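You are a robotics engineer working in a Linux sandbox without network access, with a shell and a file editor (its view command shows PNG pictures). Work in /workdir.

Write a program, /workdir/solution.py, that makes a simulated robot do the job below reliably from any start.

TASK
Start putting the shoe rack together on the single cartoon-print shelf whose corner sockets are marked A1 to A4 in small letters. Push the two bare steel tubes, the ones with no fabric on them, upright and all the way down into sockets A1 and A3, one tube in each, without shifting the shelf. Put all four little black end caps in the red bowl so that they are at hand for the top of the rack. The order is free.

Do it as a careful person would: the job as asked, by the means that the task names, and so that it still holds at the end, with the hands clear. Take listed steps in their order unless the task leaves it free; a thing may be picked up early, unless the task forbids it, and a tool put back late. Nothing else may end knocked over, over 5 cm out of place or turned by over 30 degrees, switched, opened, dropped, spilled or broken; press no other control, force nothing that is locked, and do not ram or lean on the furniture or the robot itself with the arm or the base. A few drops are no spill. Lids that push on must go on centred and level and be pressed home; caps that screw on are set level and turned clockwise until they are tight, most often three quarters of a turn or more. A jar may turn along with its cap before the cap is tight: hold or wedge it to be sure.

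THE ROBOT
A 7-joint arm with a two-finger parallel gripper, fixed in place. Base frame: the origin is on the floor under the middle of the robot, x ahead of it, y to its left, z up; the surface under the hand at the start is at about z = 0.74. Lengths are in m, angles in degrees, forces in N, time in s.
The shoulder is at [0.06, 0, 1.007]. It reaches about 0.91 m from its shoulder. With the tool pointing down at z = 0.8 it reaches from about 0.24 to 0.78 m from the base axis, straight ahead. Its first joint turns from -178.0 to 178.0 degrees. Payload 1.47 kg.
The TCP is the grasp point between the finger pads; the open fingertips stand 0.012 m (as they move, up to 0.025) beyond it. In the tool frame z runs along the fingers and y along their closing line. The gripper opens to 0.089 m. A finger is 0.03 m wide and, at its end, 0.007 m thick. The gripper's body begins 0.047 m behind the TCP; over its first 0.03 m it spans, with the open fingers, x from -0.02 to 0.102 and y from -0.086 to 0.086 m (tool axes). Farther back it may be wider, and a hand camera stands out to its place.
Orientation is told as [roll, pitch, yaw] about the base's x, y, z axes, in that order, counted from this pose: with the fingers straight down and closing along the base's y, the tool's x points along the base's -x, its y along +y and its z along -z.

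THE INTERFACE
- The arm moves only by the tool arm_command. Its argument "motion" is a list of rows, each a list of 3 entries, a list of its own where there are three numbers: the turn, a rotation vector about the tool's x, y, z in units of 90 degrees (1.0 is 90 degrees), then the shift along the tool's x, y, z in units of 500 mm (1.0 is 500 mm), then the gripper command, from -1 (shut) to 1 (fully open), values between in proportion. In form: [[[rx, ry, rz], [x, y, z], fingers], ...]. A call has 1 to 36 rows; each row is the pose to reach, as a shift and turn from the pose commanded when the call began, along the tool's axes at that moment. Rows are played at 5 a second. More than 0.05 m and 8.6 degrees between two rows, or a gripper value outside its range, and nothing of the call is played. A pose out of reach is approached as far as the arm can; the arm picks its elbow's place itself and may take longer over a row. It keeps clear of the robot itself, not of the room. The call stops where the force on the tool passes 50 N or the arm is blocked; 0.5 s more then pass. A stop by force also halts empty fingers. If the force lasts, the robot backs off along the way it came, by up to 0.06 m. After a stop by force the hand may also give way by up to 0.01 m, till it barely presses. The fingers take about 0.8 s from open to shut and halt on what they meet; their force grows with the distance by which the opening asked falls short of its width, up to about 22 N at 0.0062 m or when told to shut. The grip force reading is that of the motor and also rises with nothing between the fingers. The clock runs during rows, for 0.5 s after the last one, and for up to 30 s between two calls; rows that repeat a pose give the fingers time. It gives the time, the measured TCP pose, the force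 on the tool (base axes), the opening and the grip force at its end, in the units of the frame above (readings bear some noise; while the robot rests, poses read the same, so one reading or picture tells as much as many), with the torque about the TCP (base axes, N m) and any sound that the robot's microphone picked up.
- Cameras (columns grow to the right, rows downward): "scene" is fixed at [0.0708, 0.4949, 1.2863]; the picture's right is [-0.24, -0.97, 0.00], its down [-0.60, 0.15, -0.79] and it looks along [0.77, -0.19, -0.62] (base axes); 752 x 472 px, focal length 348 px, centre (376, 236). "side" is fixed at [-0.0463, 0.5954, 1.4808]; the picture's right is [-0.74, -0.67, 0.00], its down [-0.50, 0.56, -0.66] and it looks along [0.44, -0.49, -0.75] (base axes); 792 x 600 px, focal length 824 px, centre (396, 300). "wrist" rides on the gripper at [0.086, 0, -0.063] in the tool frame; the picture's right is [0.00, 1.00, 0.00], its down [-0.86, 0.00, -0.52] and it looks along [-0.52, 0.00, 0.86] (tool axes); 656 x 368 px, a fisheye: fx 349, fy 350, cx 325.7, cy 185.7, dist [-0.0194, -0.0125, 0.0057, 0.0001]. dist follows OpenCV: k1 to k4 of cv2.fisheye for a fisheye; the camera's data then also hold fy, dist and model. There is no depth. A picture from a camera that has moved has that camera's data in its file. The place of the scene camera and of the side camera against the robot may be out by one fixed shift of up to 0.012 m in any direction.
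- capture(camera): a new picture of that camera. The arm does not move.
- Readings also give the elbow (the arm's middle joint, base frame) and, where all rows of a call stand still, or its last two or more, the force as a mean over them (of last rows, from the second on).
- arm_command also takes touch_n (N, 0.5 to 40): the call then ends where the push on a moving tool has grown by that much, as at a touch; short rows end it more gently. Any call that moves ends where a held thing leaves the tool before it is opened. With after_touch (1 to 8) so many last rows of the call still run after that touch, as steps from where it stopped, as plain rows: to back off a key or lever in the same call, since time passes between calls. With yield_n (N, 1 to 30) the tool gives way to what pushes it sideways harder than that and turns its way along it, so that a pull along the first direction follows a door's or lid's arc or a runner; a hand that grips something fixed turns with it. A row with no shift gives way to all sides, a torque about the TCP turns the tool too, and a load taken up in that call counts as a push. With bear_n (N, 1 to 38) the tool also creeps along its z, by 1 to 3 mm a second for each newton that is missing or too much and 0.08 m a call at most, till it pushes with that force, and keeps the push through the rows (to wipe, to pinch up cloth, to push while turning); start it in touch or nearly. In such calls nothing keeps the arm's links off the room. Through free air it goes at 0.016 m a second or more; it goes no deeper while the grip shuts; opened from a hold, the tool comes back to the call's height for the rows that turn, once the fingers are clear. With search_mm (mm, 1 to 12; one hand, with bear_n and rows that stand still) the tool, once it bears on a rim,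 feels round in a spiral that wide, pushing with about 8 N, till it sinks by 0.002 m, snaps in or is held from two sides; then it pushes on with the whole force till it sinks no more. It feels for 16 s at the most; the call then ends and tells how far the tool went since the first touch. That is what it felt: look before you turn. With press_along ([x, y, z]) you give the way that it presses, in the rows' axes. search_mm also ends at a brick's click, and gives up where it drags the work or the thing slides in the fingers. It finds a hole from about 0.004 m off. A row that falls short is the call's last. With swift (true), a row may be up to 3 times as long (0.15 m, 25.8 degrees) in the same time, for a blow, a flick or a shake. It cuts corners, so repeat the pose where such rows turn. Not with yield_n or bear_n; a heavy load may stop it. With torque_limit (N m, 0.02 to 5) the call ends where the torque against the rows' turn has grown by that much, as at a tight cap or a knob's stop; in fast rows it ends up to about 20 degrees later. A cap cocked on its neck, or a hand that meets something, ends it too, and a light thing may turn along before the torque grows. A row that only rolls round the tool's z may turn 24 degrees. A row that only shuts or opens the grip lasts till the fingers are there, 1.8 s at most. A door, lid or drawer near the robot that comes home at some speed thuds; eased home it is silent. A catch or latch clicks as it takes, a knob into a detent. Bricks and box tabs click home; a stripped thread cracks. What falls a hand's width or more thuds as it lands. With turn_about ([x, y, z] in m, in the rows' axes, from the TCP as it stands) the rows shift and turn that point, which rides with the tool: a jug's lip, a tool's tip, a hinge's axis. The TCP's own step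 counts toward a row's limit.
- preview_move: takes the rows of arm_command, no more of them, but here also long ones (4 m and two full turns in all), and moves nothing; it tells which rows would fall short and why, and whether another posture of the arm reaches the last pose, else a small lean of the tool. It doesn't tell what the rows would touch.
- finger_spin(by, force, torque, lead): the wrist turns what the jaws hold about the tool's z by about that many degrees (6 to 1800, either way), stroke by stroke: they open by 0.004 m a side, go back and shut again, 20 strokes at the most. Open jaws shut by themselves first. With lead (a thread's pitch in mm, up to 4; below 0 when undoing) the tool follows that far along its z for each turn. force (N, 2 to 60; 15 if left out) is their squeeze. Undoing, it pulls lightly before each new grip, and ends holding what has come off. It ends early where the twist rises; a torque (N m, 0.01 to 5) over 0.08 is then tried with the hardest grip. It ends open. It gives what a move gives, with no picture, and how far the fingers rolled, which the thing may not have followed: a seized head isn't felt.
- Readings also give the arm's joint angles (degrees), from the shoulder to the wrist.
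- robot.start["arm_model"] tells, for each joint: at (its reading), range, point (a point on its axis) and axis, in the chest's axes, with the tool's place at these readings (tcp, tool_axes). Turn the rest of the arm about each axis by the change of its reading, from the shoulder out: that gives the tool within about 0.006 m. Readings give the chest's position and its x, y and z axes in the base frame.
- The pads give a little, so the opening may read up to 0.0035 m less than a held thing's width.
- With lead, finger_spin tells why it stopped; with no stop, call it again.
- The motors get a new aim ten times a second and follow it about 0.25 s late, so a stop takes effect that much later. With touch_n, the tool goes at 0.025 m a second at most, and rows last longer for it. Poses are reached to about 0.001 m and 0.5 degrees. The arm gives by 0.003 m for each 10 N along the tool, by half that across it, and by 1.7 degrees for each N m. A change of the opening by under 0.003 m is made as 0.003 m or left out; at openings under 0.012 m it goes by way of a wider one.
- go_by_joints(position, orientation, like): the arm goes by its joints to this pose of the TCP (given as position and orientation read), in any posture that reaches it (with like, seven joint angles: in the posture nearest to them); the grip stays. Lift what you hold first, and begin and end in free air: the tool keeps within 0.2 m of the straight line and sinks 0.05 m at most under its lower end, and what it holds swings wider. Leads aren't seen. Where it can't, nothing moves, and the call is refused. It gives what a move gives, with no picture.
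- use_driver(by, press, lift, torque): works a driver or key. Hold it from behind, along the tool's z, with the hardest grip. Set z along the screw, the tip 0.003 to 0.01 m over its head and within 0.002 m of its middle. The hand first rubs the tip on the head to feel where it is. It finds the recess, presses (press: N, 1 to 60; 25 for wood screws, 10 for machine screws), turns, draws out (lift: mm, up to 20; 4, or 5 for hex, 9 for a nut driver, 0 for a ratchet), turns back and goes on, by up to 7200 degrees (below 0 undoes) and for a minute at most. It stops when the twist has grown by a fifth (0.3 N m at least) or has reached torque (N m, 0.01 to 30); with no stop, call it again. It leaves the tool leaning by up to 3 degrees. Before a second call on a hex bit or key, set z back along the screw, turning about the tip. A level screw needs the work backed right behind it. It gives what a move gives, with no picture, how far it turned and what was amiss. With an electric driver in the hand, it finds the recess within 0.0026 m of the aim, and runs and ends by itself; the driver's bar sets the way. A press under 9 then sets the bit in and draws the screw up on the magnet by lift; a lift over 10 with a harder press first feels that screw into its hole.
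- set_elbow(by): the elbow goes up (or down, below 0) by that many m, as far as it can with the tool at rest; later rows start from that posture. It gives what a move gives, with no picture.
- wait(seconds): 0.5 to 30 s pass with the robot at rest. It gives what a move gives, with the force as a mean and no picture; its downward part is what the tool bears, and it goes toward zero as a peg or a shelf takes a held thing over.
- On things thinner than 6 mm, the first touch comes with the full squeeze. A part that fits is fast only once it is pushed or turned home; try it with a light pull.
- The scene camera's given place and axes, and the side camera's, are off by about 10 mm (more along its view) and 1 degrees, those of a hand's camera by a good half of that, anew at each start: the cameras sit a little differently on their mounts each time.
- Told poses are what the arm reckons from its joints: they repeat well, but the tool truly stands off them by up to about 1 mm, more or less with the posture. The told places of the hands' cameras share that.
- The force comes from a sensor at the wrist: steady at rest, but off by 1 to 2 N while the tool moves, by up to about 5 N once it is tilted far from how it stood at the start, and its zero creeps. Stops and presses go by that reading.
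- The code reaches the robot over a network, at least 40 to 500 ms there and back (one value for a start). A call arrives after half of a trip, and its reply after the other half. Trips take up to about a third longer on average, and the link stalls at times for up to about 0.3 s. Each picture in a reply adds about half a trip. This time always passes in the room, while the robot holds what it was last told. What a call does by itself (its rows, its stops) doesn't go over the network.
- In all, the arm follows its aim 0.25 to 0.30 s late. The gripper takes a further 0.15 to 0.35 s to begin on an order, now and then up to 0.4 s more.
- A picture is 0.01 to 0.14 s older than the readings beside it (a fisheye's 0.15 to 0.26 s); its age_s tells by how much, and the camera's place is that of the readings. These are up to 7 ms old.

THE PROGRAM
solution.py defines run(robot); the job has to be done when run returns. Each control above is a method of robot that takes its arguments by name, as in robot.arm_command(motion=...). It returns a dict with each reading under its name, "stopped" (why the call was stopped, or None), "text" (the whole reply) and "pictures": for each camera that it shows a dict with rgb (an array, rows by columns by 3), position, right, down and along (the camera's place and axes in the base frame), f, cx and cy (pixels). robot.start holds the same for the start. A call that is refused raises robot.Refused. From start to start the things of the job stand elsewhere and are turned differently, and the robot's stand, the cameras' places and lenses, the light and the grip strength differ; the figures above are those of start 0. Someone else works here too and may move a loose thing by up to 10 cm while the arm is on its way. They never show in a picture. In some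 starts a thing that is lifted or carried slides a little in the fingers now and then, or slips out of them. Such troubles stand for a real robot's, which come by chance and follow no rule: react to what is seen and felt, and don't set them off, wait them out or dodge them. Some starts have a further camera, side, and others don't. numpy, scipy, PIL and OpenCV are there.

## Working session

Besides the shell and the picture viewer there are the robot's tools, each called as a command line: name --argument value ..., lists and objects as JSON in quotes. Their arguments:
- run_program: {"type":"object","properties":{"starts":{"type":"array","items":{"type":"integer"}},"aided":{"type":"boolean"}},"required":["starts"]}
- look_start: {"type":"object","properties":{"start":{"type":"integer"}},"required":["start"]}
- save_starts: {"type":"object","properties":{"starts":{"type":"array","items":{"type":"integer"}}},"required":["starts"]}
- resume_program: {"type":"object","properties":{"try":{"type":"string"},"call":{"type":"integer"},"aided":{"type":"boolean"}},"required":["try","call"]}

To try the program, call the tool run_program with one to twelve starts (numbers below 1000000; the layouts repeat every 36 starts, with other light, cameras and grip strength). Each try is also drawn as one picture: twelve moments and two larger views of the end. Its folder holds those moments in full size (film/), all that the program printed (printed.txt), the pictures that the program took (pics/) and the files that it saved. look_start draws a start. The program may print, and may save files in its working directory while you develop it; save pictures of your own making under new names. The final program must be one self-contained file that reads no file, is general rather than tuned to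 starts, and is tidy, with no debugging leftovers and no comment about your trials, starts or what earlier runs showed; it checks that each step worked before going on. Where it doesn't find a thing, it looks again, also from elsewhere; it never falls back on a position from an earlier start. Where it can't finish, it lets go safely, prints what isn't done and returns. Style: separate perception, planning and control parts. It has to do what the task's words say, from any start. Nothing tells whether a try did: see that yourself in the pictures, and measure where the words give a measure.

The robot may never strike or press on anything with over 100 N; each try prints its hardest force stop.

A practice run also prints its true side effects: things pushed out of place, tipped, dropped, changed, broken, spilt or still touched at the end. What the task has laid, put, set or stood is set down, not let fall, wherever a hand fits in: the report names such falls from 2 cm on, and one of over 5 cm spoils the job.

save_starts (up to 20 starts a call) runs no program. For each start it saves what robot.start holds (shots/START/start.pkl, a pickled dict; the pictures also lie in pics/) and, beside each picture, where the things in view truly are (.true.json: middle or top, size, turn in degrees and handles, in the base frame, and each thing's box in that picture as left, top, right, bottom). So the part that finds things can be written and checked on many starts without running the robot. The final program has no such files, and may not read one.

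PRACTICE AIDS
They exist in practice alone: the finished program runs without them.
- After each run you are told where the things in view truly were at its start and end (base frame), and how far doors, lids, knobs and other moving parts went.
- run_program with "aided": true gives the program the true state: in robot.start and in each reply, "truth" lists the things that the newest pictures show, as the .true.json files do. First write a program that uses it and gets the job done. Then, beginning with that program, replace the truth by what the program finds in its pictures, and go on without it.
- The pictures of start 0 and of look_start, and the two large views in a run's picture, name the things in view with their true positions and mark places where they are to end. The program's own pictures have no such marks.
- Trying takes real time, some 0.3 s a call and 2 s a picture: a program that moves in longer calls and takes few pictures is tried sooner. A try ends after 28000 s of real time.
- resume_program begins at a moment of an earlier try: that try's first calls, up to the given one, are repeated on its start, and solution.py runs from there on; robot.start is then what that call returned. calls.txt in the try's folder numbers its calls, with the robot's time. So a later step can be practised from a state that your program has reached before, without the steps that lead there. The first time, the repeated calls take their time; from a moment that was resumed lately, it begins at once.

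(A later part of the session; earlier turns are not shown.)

run_program --starts '[0,1,2,3,4,5]' --aided true

```text
start 0: the program ran to its end; ended at 142 s after 107 calls; force stops 0; side effects: none; picture: runs/009_start0/film.png
truly, at the start (base frame, m): short steel tube middle [0.336, 0.148, 0.745], turned -157.0 degrees; socket marked A1 top [0.57, -0.016, 0.76], turned 5.0 degrees; short steel tube middle [0.373, 0.059, 0.745], turned -5.0 degrees; socket marked A3 top [0.533, 0.406, 0.76], turned 5.0 degrees; end cap middle [0.421, 0.264, 0.748], turned 146.0 degrees; plastic bowl middle [0.362, -0.077, 0.764], turned 125.0 degrees; end cap middle [0.277, 0.295, 0.748], turned 1.0 degrees; end cap middle [0.429, 0.378, 0.748], turned -48.0 degrees; end cap middle [0.333, 0.447, 0.748], turned -48.0 degrees
truly, at the end (base frame, m): short steel tube middle [0.336, 0.148, 0.745], turned -157.0 degrees; socket marked A1 top [0.57, -0.016, 0.76], turned 5.0 degrees; short steel tube middle [0.373, 0.059, 0.745], turned -5.0 degrees; socket marked A3 top [0.533, 0.406, 0.76], turned 5.0 degrees; end cap middle [0.344, -0.084, 0.752], turned 42.0 degrees; plastic bowl middle [0.362, -0.077, 0.764], turned 125.0 degrees; end cap middle [0.373, -0.092, 0.752], turned -73.0 degrees; end cap middle [0.349, -0.061, 0.752], turned -112.0 degrees; end cap middle [0.376, -0.069, 0.752], turned -122.0 degrees; A-marked shoe rack shelf middle [0.665, 0.205, 0.759], turned 5.0 degrees
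    grip 9.8 [ 0.6 -0.6 20.2] tilt 1 w 0.0104 21.8
    lift 12.3 [ 1.1  0.  20.3] tilt 1 w 0.0104 21.9
    bowl 17.8 [ 1.   0.3 20.6] tilt 1 w 0.0104 22.1
    floor True 0.7732
    down 23.5 [ 0.6  0.3 20.2] tilt 0 w 0.0104 22.1
    grip 38.4 [ 0.4 -0.3 20. ] tilt 0 w 0.0104 22.1
    lift 40.9 [ 0.4  0.4 20.6] tilt 0 w 0.0104 21.9
    bowl 46.5 [ 0.7  0.2 20.9] tilt 0 w 0.0104 22.2
    floor True 0.7728
    down 52.3 [ 0.6  0.3 20.8] tilt 0 w 0.0104 22.3
    grip 69.0 [-0.3 -0.4 20.3] tilt 1 w 0.0104 21.9
    lift 71.5 [-0.2 -0.3 20.6] tilt 1 w 0.0104 21.8
    bowl 78.8 [-0.3  0.5 21. ] tilt 0 w 0.0104 22.0
    floor True 0.7737
    down 84.5 [-0.7  0.2 20.7] tilt 0 w 0.0104 22.2
    grip 102.0 [-0.4 -0.3 21. ] tilt 0 w 0.0104 22.0
    lift 104.4 [ 0.2  0.2 21.5] tilt 0 w 0.0104 21.9
    bowl 112.8 [ 0.1  0.  20.3] tilt 0 w 0.0104 21.6
    floor True 0.7732
    down 118.5 [-0.2  0.2 21.2] tilt 0 w 0.0104 21.4
TROUBLE no grasp 122.8 [376.4 -67.8 830.1]
[(array([336., 148., 745.]), -157.0), (array([373.,  59., 745.]), -5.0)]
TROUBLE no grasp 126.3 [377.  -68.  859.8]
[(array([336., 148., 745.]), -157.0), (array([373.,  59., 745.]), -5.0)]
TROUBLE no grasp 130.1 [377.4 -68.  890.3]
[(array([336., 148., 745.]), -157.0), (array([373.,  59., 745.]), -5.0)]
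TROUBLE no grasp 133.8 [376.6 -68.1 919.3]
[(array([336., 148., 745.]), -157.0), (array([373.,  59., 745.]), -5.0)]
TROUBLE no grasp 137.6 [377.  -67.5 950.1]
[(array([336., 148., 745.]), -157.0), (array([373.,  59., 745.]), -5.0)]

start 1: the program ran to its end; ended at 212 s after 135 calls; force stops 0; side effects: none; picture: runs/009_start1/film.png
truly, at the start (base frame, m): short steel tube middle [0.375, 0.34, 0.745], turned 55.0 degrees; socket marked A1 top [0.626, 0.392, 0.76], turned 50.0 degrees; short steel tube middle [0.346, 0.174, 0.745], turned 133.0 degrees; socket marked A3 top [0.302, 0.664, 0.76], turned 50.0 degrees; end cap middle [0.261, 0.471, 0.748], turned 133.0 degrees; plastic bowl middle [0.63, 0.195, 0.764], turned -180.0 degrees; end cap middle [0.234, 0.36, 0.748], turned -106.0 degrees; end cap middle [0.315, 0.569, 0.748], turned 113.0 degrees; end cap middle [0.216, 0.488, 0.748], turned -48.0 degrees
truly, at the end (base frame, m): short steel tube middle [0.626, 0.392, 0.842], turned 43.0 degrees; socket marked A1 top [0.626, 0.392, 0.76], turned 50.0 degrees; short steel tube middle [0.302, 0.664, 0.842], turned -131.0 degrees; socket marked A3 top [0.302, 0.664, 0.76], turned 50.0 degrees; end cap middle [0.644, 0.188, 0.752], turned 82.0 degrees; plastic bowl middle [0.63, 0.195, 0.764], turned -180.0 degrees; end cap middle [0.617, 0.179, 0.752], turned 154.0 degrees; end cap middle [0.61, 0.2, 0.752], turned 63.0 degrees; end cap middle [0.637, 0.211, 0.752], turned -100.0 degrees; A-marked shoe rack shelf middle [0.537, 0.615, 0.759], turned 50.0 degrees; B-marked shoe rack shelf middle [0.92, 0.475, 0.835], turned -37.0 degrees; C-marked shoe rack shelf middle [0.908, 0.484, 0.797], turned -37.0 degrees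; D-marked shoe rack shelf middle [0.92, 0.475, 0.759], turned -37.0 degrees
    grip 11.2 [ 1.4 -0.7 20.8] tilt 0 w 0.0106 23.6
    lift 13.6 [ 0.5 -0.5 21.6] tilt 0 w 0.0106 24.1
    bowl 20.1 [ 0.5  0.1 21.3] tilt 0 w 0.0106 24.1
    floor True 0.7736
    down 25.8 [ 0.8  0.4 20.6] tilt 0 w 0.0106 24.2
    grip 41.6 [ 0.7  0.1 20.4] tilt 0 w 0.0106 23.9
    lift 44.1 [ 0.3  1.6 20.2] tilt 0 w 0.0106 23.9
  travel 0 26 None 0.0032449961479176196 0.4200260824737336 [60.6, 49.8, -56.6, 90.2, 44.3, 64.8, -115.3]
    bowl 50.6 [-0.4 -0.3 20.6] tilt 0 w 0.0106 23.7
    floor True 0.7733
    down 56.5 [ 0.9  0.1 20.3] tilt 0 w 0.0106 24.1
    grip 72.2 [-1.   0.5 20.8] tilt 0 w 0.0106 24.0
    lift 74.7 [-0.6  0.6 21.4] tilt 0 w 0.0106 24.0
    bowl 81.3 [-0.9  0.7 21.8] tilt 1 w 0.0106 23.4
    floor True 0.7737
    down 87.1 [-0.9  0.1 20.7] tilt 0 w 0.0106 23.8
    grip 103.0 [ 0.5  0.2 20.4] tilt 0 w 0.0106 23.5
    lift 105.4 [ 0.3  0.2 20.8] tilt 0 w 0.0106 24.1
    bowl 112.6 [ 0. -0. 21.] tilt 0 w 0.0106 24.0
    floor True 0.7734
    down 118.2 [ 0.4 -0.  20.4] tilt 0 w 0.0106 24.5
tube [375. 340. 745.] 55.0 cost 0.2 235.0 0.032
    grip 136.2 [-6.3  1.5 27.3] tilt 3 w 0.0099 23.9
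    lift 138.8 [-6.3  0.6 27.3] tilt 3 w 0.0099 23.9
   stand A3 0.3 -20.0
    socket 147.4 [-6.6 -0.6 28.4] tilt 90 w 0.0099 24.2
    [130.5, 56.9, -65.9, 100.4, 29.7, 22.4, -143.2]
    over 154.8 [-6.7 -0.1 27.7] tilt 90 w 0.0099 24.0
    pushed True [302.4 665.4 758.7] [ 1.6 -0.4 -0.2]
    home 161.4 [-6.5 -0.5 27.3] tilt 90 w 0.0099 24.0
tube [346. 174. 745.] 133.0 cost 0.1 133.0 0.032
    grip 188.4 [-6.4 -0.5 27.5] tilt 2 w 0.0099 24.3
    lift 191.0 [-6.4 -0.6 27.9] tilt 2 w 0.0099 23.8
   stand A1 0.2 20.0
    socket 197.1 [-5.7 -0.7 27.5] tilt 90 w 0.0099 23.8
    [63.1, 33.5, -43.1, 102.6, 86.3, 46.8, 79.1]
    over 200.4 [-5.7 -0.8 27.2] tilt 90 w 0.0099 24.1
    pushed True [627.5 393.1 759.7] [ 0.9 -1.6  1. ]
    home 207.2 [-5.4 -0.6 27.3] tilt 89 w 0.0099 23.8

start 2: the program ran to its end; ended at 254 s after 228 calls; force stops 0; side effects: end cap was dropped, not set down; end cap was let fall 6 cm into its place; picture: runs/009_start2/film.png
truly, at the start (base frame, m): short steel tube middle [0.348, 0.421, 0.745], turned 89.0 degrees; socket marked A1 top [0.57, 0.034, 0.76], turned 5.0 degrees; short steel tube middle [0.242, 0.225, 0.745], turned -82.0 degrees; socket marked A3 top [0.533, 0.456, 0.76], turned 5.0 degrees; end cap middle [0.394, 0.277, 0.748], turned 86.0 degrees; plastic bowl middle [0.385, -0.061, 0.764], turned 0.0 degrees; end cap middle [0.36, 0.231, 0.748], turned 30.0 degrees; end cap middle [0.409, 0.375, 0.748], turned 145.0 degrees; end cap middle [0.237, 0.372, 0.748], turned 151.0 degrees
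truly, at the end (base frame, m): short steel tube middle [0.345, 0.428, 0.745], turned 89.0 degrees; socket marked A1 top [0.57, 0.034, 0.76], turned 5.0 degrees; short steel tube middle [0.242, 0.225, 0.745], turned -82.0 degrees; socket marked A3 top [0.533, 0.456, 0.76], turned 5.0 degrees; end cap middle [0.396, -0.076, 0.752], turned 34.0 degrees; plastic bowl middle [0.387, -0.062, 0.764], turned 0.0 degrees; end cap middle [0.373, -0.073, 0.752], turned -91.0 degrees; end cap middle [0.362, -0.058, 0.75], turned -38.0 degrees; end cap middle [0.404, -0.053, 0.752], turned 81.0 degrees; side panel tube middle [0.512, 0.677, 0.745], turned -85.0 degrees; side panel tube middle [0.531, 0.703, 0.746], turned -89.0 degrees; side panel tube middle [0.572, 0.697, 0.747], turned -96.0 degrees; side panel tube middle [0.556, 0.724, 0.746], turned -96.0 degrees; side panel tube middle [0.597, 0.696, 0.747], turned -108.0 degrees; A-marked shoe rack shelf middle [0.665, 0.255, 0.759], turned 5.0 degrees; side panel middle [0.625, 0.687, 0.741], its own corners [[0.514, 0.738, 0.741], [0.525, 0.617, 0.741], [0.735, 0.635, 0.745], [0.725, 0.757, 0.745]], 100% lying open
 at its end (1 is at the shoulder); short by 0.004 m and 59.0 degrees; another posture of the arm reaches the last pose) [70.9, 58.0, -11.1, 54.6, -10.2, 108.5, 153.4]
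  preview says no would fall short: row 15, 16, 17, 18 (row 15: joint 2, 7 at its end (1 is at the shoulder); short by 0.004 m and 61.0 degrees; another posture of the arm reaches the last pose) [70.9, 58.0, -11.1, 54.6, -10.2, 108.5, 153.4]
  preview says no would fall short: row 15, 16, 17, 18 (row 15: joint 2, 7 at its end (1 is at the shoulder); short by 0.004 m and 59.0 degrees; another posture of the arm reaches the last pose) [70.9, 58.0, -11.1, 54.6, -10.2, 108.5, 153.4]
  preview says no would fall short: row 15, 16, 17, 18 (row 15: joint 2, 7 at its end (1 is at the shoulder); short by 0.004 m and 61.0 degrees; another posture of the arm reaches the last pose) [70.9, 58.0, -11.1, 54.6, -10.2, 108.5, 153.4]
TROUBLE no way 225.3 [346.8 439.9 839.4]
[(array([346., 427., 745.]), 89.0), (array([242., 225., 745.]), -82.0)]
tube [346. 427. 745.] 89.0 cost 0.2 89.0 0.032
    grip 242.7 [-6.   0.3 27.4] tilt 1 w 0.0099 28.2
    lift 245.6 [-6.4  1.2 27.4] tilt 2 w 0.0099 27.3
   stand A1 1.0 315.0
  preview says no would fall short: row 14, 15, 16, 17 (row 14: joint 2, 7 at its end (1 is at the shoulder); short by 0.004 m and 59.0 degrees; another posture of the arm reaches the last pose) [71.2, 58.9, -11.6, 53.3, -9.8, 109.2, 152.4]
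  preview says no would fall short: row 14, 15, 16, 17 (row 14: joint 2, 7 at its end (1 is at the shoulder); short by 0.004 m and 59.0 degrees; another posture of the arm reaches the last pose) [71.2, 58.9, -11.6, 53.3, -9.8, 109.2, 152.4]
  preview says no would fall short: row 15, 16, 17, 18 (row 15: joint 2, 7 at its end (1 is at the shoulder); short by 0.005 m and 60.0 degrees; another posture of the arm reaches the last pose) [71.2, 58.9, -11.6, 53.3, -9.8, 109.2, 152.4]
  preview says no would fall short: row 15, 16, 17, 18 (row 15: joint 2, 7 at its end (1 is at the shoulder); short by 0.004 m and 58.0 degrees; another posture of the arm reaches the last pose) [71.2, 58.9, -11.6, 53.3, -9.8, 109.2, 152.4]
  preview says no would fall short: row 15, 16, 17, 18 (row 15: joint 2, 7 at its end (1 is at the shoulder); short by 0.005 m and 60.0 degrees; another posture of the arm reaches the last pose) [71.2, 58.9, -11.6, 53.3, -9.8, 109.2, 152.4]
TROUBLE no way 245.6 [346.5 441.9 838.9]
[(array([345., 428., 745.]), 89.0), (array([242., 225., 745.]), -82.0)]

start 3: the program ran to its end; ended at 201 s after 229 calls; force stops 0; side effects: none; picture: runs/009_start3/film.png
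truly, at the start (base frame, m): short steel tube middle [0.35, 0.382, 0.745], turned 90.0 degrees; socket marked A1 top [0.57, 0.034, 0.76], turned 5.0 degrees; short steel tube middle [0.278, 0.307, 0.745], turned 81.0 degrees; socket marked A3 top [0.533, 0.456, 0.76], turned 5.0 degrees; end cap middle [0.443, 0.379, 0.748], turned -128.0 degrees; plastic bowl middle [0.423, -0.015, 0.764], turned 79.0 degrees; end cap middle [0.319, 0.38, 0.748], turned 128.0 degrees; end cap middle [0.45, 0.522, 0.748], turned 46.0 degrees; end cap middle [0.317, 0.491, 0.748], turned -104.0 degrees; A-marked shoe rack shelf middle [0.665, 0.255, 0.759], turned 5.0 degrees
truly, at the end (base frame, m): short steel tube middle [0.351, 0.388, 0.745], turned 89.0 degrees; socket marked A1 top [0.57, 0.034, 0.76], turned 5.0 degrees; short steel tube middle [0.278, 0.307, 0.745], turned 81.0 degrees; socket marked A3 top [0.533, 0.456, 0.76], turned 5.0 degrees; end cap middle [0.408, -0.026, 0.752], turned 130.0 degrees; plastic bowl middle [0.424, -0.015, 0.764], turned 79.0 degrees; end cap middle [0.437, -0.02, 0.752], turned 46.0 degrees; end cap middle [0.436, -0.004, 0.754], turned -6.0 degrees; end cap middle [0.412, -0.002, 0.752], turned -167.0 degrees; side panel tube middle [0.512, 0.677, 0.745], turned -85.0 degrees; A-marked shoe rack shelf middle [0.665, 0.255, 0.759], turned 5.0 degrees; side panel tube middle [0.531, 0.703, 0.746], turned -89.0 degrees; side panel tube middle [0.572, 0.697, 0.747], turned -96.0 degrees; side panel tube middle [0.556, 0.724, 0.746], turned -96.0 degrees; side panel tube middle [0.597, 0.696, 0.747], turned -108.0 degrees; side panel middle [0.625, 0.687, 0.741], its own corners [[0.514, 0.738, 0.741], [0.525, 0.617, 0.741], [0.735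, 0.635, 0.745], [0.725, 0.757, 0.745]], 100% lying open
 14: joint 2, 7 at its end (1 is at the shoulder); short by 0.003 m and 58.0 degrees; another posture of the arm reaches the last pose) [74.9, 48.1, -17.1, 73.8, -9.2, 99.0, 150.5]
  preview says no would fall short: row 14, 15, 16, 17 (row 14: joint 2, 7 at its end (1 is at the shoulder); short by 0.004 m and 60.0 degrees; another posture of the arm reaches the last pose) [74.9, 48.1, -17.1, 73.8, -9.2, 99.0, 150.5]
  preview says no would fall short: row 14, 15, 16, 17 (row 14: joint 2, 7 at its end (1 is at the shoulder); short by 0.004 m and 60.0 degrees; another posture of the arm reaches the last pose) [74.9, 48.1, -17.1, 73.8, -9.2, 99.0, 150.5]
  preview says no would fall short: row 14, 15, 16, 17 (row 14: joint 2, 7 at its end (1 is at the shoulder); short by 0.003 m and 58.0 degrees; another posture of the arm reaches the last pose) [74.9, 48.1, -17.1, 73.8, -9.2, 99.0, 150.5]
TROUBLE no way 183.0 [349.9 399.3 839.2]
[(array([350., 387., 745.]), 90.0), (array([278., 307., 745.]), 81.0)]
tube [350. 387. 745.] 90.0 cost 0.3 90.0 0.032
    grip 194.5 [-7.6 -0.3 28.2] tilt 8 w 0.0099 25.6
    lift 196.6 [-7.6 -0.6 28.2] tilt 8 w 0.0099 25.8
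   stand A1 1.0 315.0
  preview says no would fall short: row 14, 15, 16, 17 (row 14: joint 2, 7 at its end (1 is at the shoulder); short by 0.004 m and 60.0 degrees; another posture of the arm reaches the last pose) [74.8, 48.6, -17.1, 72.9, -9.1, 99.3, 150.5]
  preview says no would fall short: row 14, 15, 16, 17 (row 14: joint 2, 7 at its end (1 is at the shoulder); short by 0.003 m and 58.0 degrees; another posture of the arm reaches the last pose) [74.8, 48.6, -17.1, 72.9, -9.1, 99.3, 150.5]
  preview says no would fall short: row 14, 15, 16, 17 (row 14: joint 2, 7 at its end (1 is at the shoulder); short by 0.004 m and 60.0 degrees; another posture of the arm reaches the last pose) [74.8, 48.6, -17.1, 72.9, -9.1, 99.3, 150.5]
  preview says no would fall short: row 14, 15, 16, 17 (row 14: joint 2, 7 at its end (1 is at the shoulder); short by 0.004 m and 60.0 degrees; another posture of the arm reaches the last pose) [74.8, 48.6, -17.1, 72.9, -9.1, 99.3, 150.5]
  preview says no would fall short: row 14, 15, 16, 17 (row 14: joint 2, 7 at its end (1 is at the shoulder); short by 0.003 m and 58.0 degrees; another posture of the arm reaches the last pose) [74.8, 48.6, -17.1, 72.9, -9.1, 99.3, 150.5]
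TROUBLE no way 196.6 [350.3 401.6 839.3]
[(array([351., 388., 745.]), 89.0), (array([278., 307., 745.]), 81.0)]

start 4: the program ran to its end; ended at 128 s after 168 calls; force stops 0; side effects: none; picture: runs/009_start4/film.png
truly, at the start (base frame, m): short steel tube middle [0.327, 0.421, 0.745], turned 88.0 degrees; socket marked A1 top [0.62, 0.084, 0.76], turned 5.0 degrees; short steel tube middle [0.29, 0.396, 0.745], turned -85.0 degrees; socket marked A3 top [0.583, 0.506, 0.76], turned 5.0 degrees; end cap middle [0.469, 0.371, 0.748], turned -124.0 degrees; plastic bowl middle [0.425, 0.145, 0.764], turned -175.0 degrees; end cap middle [0.407, 0.361, 0.748], turned -102.0 degrees; end cap middle [0.545, 0.524, 0.748], turned -175.0 degrees; end cap middle [0.394, 0.476, 0.748], turned 36.0 degrees
truly, at the end (base frame, m): short steel tube middle [0.327, 0.421, 0.745], turned 88.0 degrees; socket marked A1 top [0.62, 0.084, 0.76], turned 5.0 degrees; short steel tube middle [0.29, 0.396, 0.745], turned -85.0 degrees; socket marked A3 top [0.583, 0.506, 0.76], turned 5.0 degrees; end cap middle [0.414, 0.128, 0.752], turned 158.0 degrees; plastic bowl middle [0.425, 0.145, 0.764], turned -175.0 degrees; end cap middle [0.441, 0.139, 0.752], turned -138.0 degrees; end cap middle [0.432, 0.159, 0.752], turned 136.0 degrees; end cap middle [0.404, 0.15, 0.752], turned -2.0 degrees; A-marked shoe rack shelf middle [0.715, 0.305, 0.759], turned 5.0 degrees
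der); short by 0.001 m and 8.0 degrees; another posture of the arm reaches the last pose) [76.9, -14.5, -51.4, 134.5, -13.7, 55.5, -77.7]
  preview says no would fall short: row 14, 15 (row 14: joint 7 at its end (1 is at the shoulder); short by 0.001 m and 6.0 degrees; another posture of the arm reaches the last pose) [76.9, -14.5, -51.4, 134.5, -13.7, 55.5, -77.7]
  preview says no would fall short: row 13, 14 (row 13: joint 7 at its end (1 is at the shoulder); short by 0.001 m and 8.0 degrees; another posture of the arm reaches the last pose) [76.9, -14.5, -51.4, 134.5, -13.7, 55.5, -77.7]
  preview says no would fall short: row 14, 15 (row 14: joint 7 at its end (1 is at the shoulder); short by 0.001 m and 5.0 degrees; another posture of the arm reaches the last pose) [76.9, -14.5, -51.4, 134.5, -13.7, 55.5, -77.7]
  preview says no would fall short: row 13, 14, 15 (row 13: joint 7 at its end (1 is at the shoulder); short by 0.001 m and 12.0 degrees; another posture of the arm reaches the last pose) [76.9, -14.5, -51.4, 134.5, -13.7, 55.5, -77.7]
TROUBLE no way 119.9 [431.9 160.8 919.5]
[(array([327., 421., 745.]), 88.0), (array([290., 396., 745.]), -85.0)]
tube [327. 421. 745.] 88.0 cost 0.4 88.0 0.032
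  preview says no would fall short: row 13, 14 (row 13: joint 7 at its end (1 is at the shoulder); short by 0.001 m and 9.0 degrees; another posture of the arm reaches the last pose) [75.7, -17.4, -48.8, 131.3, -14.9, 61.2, -76.5]
  preview says no would fall short: row 14, 15 (row 14: joint 7 at its end (1 is at the shoulder); short by 0.003 m and 6.0 degrees; another posture of the arm reaches the last pose) [75.7, -17.4, -48.8, 131.3, -14.9, 61.2, -76.5]
  preview says no would fall short: row 13, 14 (row 13: joint 7 at its end (1 is at the shoulder); short by 0.001 m and 9.0 degrees; another posture of the arm reaches the last pose) [75.7, -17.4, -48.8, 131.3, -14.9, 61.2, -76.5]
  preview says no would fall short: row 14, 15 (row 14: joint 7 at its end (1 is at the shoulder); short by 0.001 m and 5.0 degrees; another posture of the arm reaches the last pose) [75.7, -17.4, -48.8, 131.3, -14.9, 61.2, -76.5]
  preview says no would fall short: row 13, 14, 15 (row 13: joint 7 at its end (1 is at the shoulder); short by 0.001 m and 12.0 degrees; another posture of the arm reaches the last pose) [75.7, -17.4, -48.8, 131.3, -14.9, 61.2, -76.5]
TROUBLE no way 123.7 [431.6 160.6 950.5]
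[(array([327., 421., 745.]), 88.0), (array([290., 396., 745.]), -85.0)]

start 5: the program ran to its end; ended at 222 s after 212 calls; force stops 0; side effects: none; picture: runs/009_start5/film.png
truly, at the start (base frame, m): short steel tube middle [0.49, 0.371, 0.745], turned 135.0 degrees; socket marked A1 top [0.697, 0.321, 0.76], turned 50.0 degrees; short steel tube middle [0.436, 0.214, 0.745], turned 72.0 degrees; socket marked A3 top [0.373, 0.593, 0.76], turned 50.0 degrees; end cap middle [0.356, 0.384, 0.748], turned -95.0 degrees; plastic bowl middle [0.594, 0.161, 0.764], turned 101.0 degrees; end cap middle [0.172, 0.349, 0.748], turned -125.0 degrees; end cap middle [0.254, 0.528, 0.748], turned 40.0 degrees; end cap middle [0.163, 0.492, 0.748], turned -19.0 degrees
truly, at the end (base frame, m): short steel tube middle [0.486, 0.374, 0.745], turned 136.0 degrees; socket marked A1 top [0.697, 0.321, 0.76], turned 50.0 degrees; short steel tube middle [0.436, 0.214, 0.745], turned 72.0 degrees; socket marked A3 top [0.373, 0.593, 0.76], turned 50.0 degrees; end cap middle [0.581, 0.144, 0.752], turned 172.0 degrees; plastic bowl middle [0.594, 0.161, 0.764], turned 101.0 degrees; end cap middle [0.609, 0.151, 0.752], turned -179.0 degrees; end cap middle [0.573, 0.168, 0.752], turned -13.0 degrees; end cap middle [0.601, 0.176, 0.752], turned -82.0 degrees; A-marked shoe rack shelf middle [0.608, 0.545, 0.759], turned 50.0 degrees
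d 68.0 degrees; another posture of the arm reaches the last pose) [114.6, 84.8, -84.3, 98.0, 42.5, 65.0, 73.2]
  preview says no would fall short: row 14, 15, 16, 17, 18, 19 (row 14: joint 7 at its end (1 is at the shoulder); short by 0.005 m and 66.0 degrees; another posture of the arm reaches the last pose) [114.6, 84.8, -84.3, 98.0, 42.5, 65.0, 73.2]
  preview says no would fall short: row 14, 15, 16, 17, 18, 19, 20, 21 (row 14: joint 7 at its end (1 is at the shoulder); short by 0.002 m and 68.0 degrees; another posture of the arm reaches the last pose) [114.6, 84.8, -84.3, 98.0, 42.5, 65.0, 73.2]
  preview says no would fall short: row 14, 15, 16, 17, 18, 19 (row 14: joint 7 at its end (1 is at the shoulder); short by 0.004 m and 84.0 degrees; another posture of the arm reaches the last pose) [114.6, 84.8, -84.3, 98.0, 42.5, 65.0, 73.2]
TROUBLE no way 196.2 [477.5 382.8 838.6]
[(array([487., 374., 745.]), 136.0), (array([436., 214., 745.]), 72.0)]
tube [487. 374. 745.] 136.0 cost 0.0 136.0 0.032
    grip 212.1 [-6.7  0.1 27.1] tilt 18 w 0.0101 28.1
    lift 214.7 [-6.3  0.5 28. ] tilt 18 w 0.0101 28.0
   stand A3 0.6 -20.0
  preview says no would fall short: row 13, 14, 15, 16, 17, 18 (row 13: joint 7 at its end (1 is at the shoulder); short by 0.005 m and 66.0 degrees; another posture of the arm reaches the last pose) [114.3, 84.2, -84.2, 97.5, 42.1, 65.4, 73.7]
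  preview says no would fall short: row 14, 15, 16, 17, 18, 19, 20, 21 (row 14: joint 7 at its end (1 is at the shoulder); short by 0.002 m and 68.0 degrees; another posture of the arm reaches the last pose) [114.3, 84.2, -84.2, 97.5, 42.1, 65.4, 73.7]
  preview says no would fall short: row 14, 15, 16, 17, 18, 19 (row 14: joint 7 at its end (1 is at the shoulder); short by 0.005 m and 66.0 degrees; another posture of the arm reaches the last pose) [114.3, 84.2, -84.2, 97.5, 42.1, 65.4, 73.7]
  preview says no would fall short: row 14, 15, 16, 17, 18, 19, 20, 21 (row 14: joint 7 at its end (1 is at the shoulder); short by 0.002 m and 68.0 degrees; another posture of the arm reaches the last pose) [114.3, 84.2, -84.2, 97.5, 42.1, 65.4, 73.7]
  preview says no would fall short: row 14, 15, 16, 17, 18, 19 (row 14: joint 7 at its end (1 is at the shoulder); short by 0.004 m and 85.0 degrees; another posture of the arm reaches the last pose) [114.3, 84.2, -84.2, 97.5, 42.1, 65.4, 73.7]
TROUBLE no way 214.7 [476.4 383.9 839.3]
[(array([486., 374., 745.]), 136.0), (array([436., 214., 745.]), 72.0)]
```

```bash
cd /workdir; grep -v "preview says" runs/009_start2/printed.txt | head -24 | cut -c1-200; for s in 3 4 5; do echo == $s; grep -v "preview says" runs/009_start$s/printed.txt | awk '/^tube/{exit} {print}' | grep -v -E "floor|tilt [01] w" | cut -c1-160; done
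```

```text
    grip 10.9 [ 0.1  0.3 19.9] tilt 1 w 0.0105 27.7
    lift 13.6 [ 0.1  0.1 20.3] tilt 1 w 0.0105 28.2
    bowl 19.9 [ 0.1 -0.2 20.6] tilt 0 w 0.0105 27.8
    floor True 0.773
    down 26.2 [-0.1  0.7 21. ] tilt 0 w 0.0105 28.6
    grip 41.7 [-0.1 -0.2 19.7] tilt 1 w 0.0105 28.0
    lift 44.4 [-0.2  0.3 19.7] tilt 0 w 0.0105 27.8
    bowl 50.0 [-0.8  0.2 19.4] tilt 0 w 0.0105 27.8
    floor True 0.7729
    down 56.4 [-1.1 -0.4 19.9] tilt 0 w 0.0105 27.8
    grip 73.8 [-0.3  1.  20.5] tilt 0 w 0.0105 27.8
    lift 76.4 [ 0.6  0.4 20.5] tilt 0 w 0.0105 27.5
  travel 0 28 stopped in row 10: the held thing left the tool; the commanded pose is now the measured one 0.2727394544249145 39.16921666471422 [78.9, 13.1, -52.9, 131.3, 16.1, 41.8, -103.9]
TROUBLE stopped in row 10: the held thing left the tool; the commanded pose is now the measured one 79.9 [462.1 200.6 832.8]
[array([424., 212., 746.]), array([237., 372., 748.])]
    grip 92.2 [ 0.1 -0.6 18.8] tilt 107 w 0.0187 27.9
    lift 94.8 [-0.  -1.1 19. ] tilt 107 w 0.0187 28.2
    bowl 99.6 [-0.1 -0.7 18.1] tilt 106 w 0.0187 27.8
    floor True 0.7689
    down 106.3 [-0.7 -1.  18.9] tilt 107 w 0.0187 27.9
    grip 123.0 [ 1.   0.1 19.7] tilt 0 w 0.0105 28.3
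    lift 125.7 [ 0.9  0.4 19.4] tilt 0 w 0.0105 27.8
    bowl 132.9 [ 0.4  0.3 20.4] tilt 0 w 0.0105 27.7
    floor True 0.773
== 3
  travel 0 24 stopped in row 5: the held thing left the tool; the commanded pose is now the measured one 0.3279384850852367 74.61902593271094 [93.8, 9.7, -49.3,
TROUBLE stopped in row 5: the held thing left the tool; the commanded pose is now the measured one 39.2 [372.4 309.  832.7]
[array([288., 248., 748.]), array([450., 522., 748.]), array([317., 491., 748.])]
    bowl 55.4 [ 8.3  0.5 22. ] tilt 18 w 0.0105 25.7
    down 60.2 [ 8.   1.1 21.8] tilt 18 w 0.0105 26.1
    down 120.7 [-1.2  0.3 20.8] tilt 4 w 0.0105 26.1
== 4
TROUBLE CAP MOVED LATE 8.9 [407.4 360.6 829.3]
[array([469., 371., 748.]), array([380., 408., 748.]), array([545., 524., 748.]), array([394., 476., 748.])]
== 5
```

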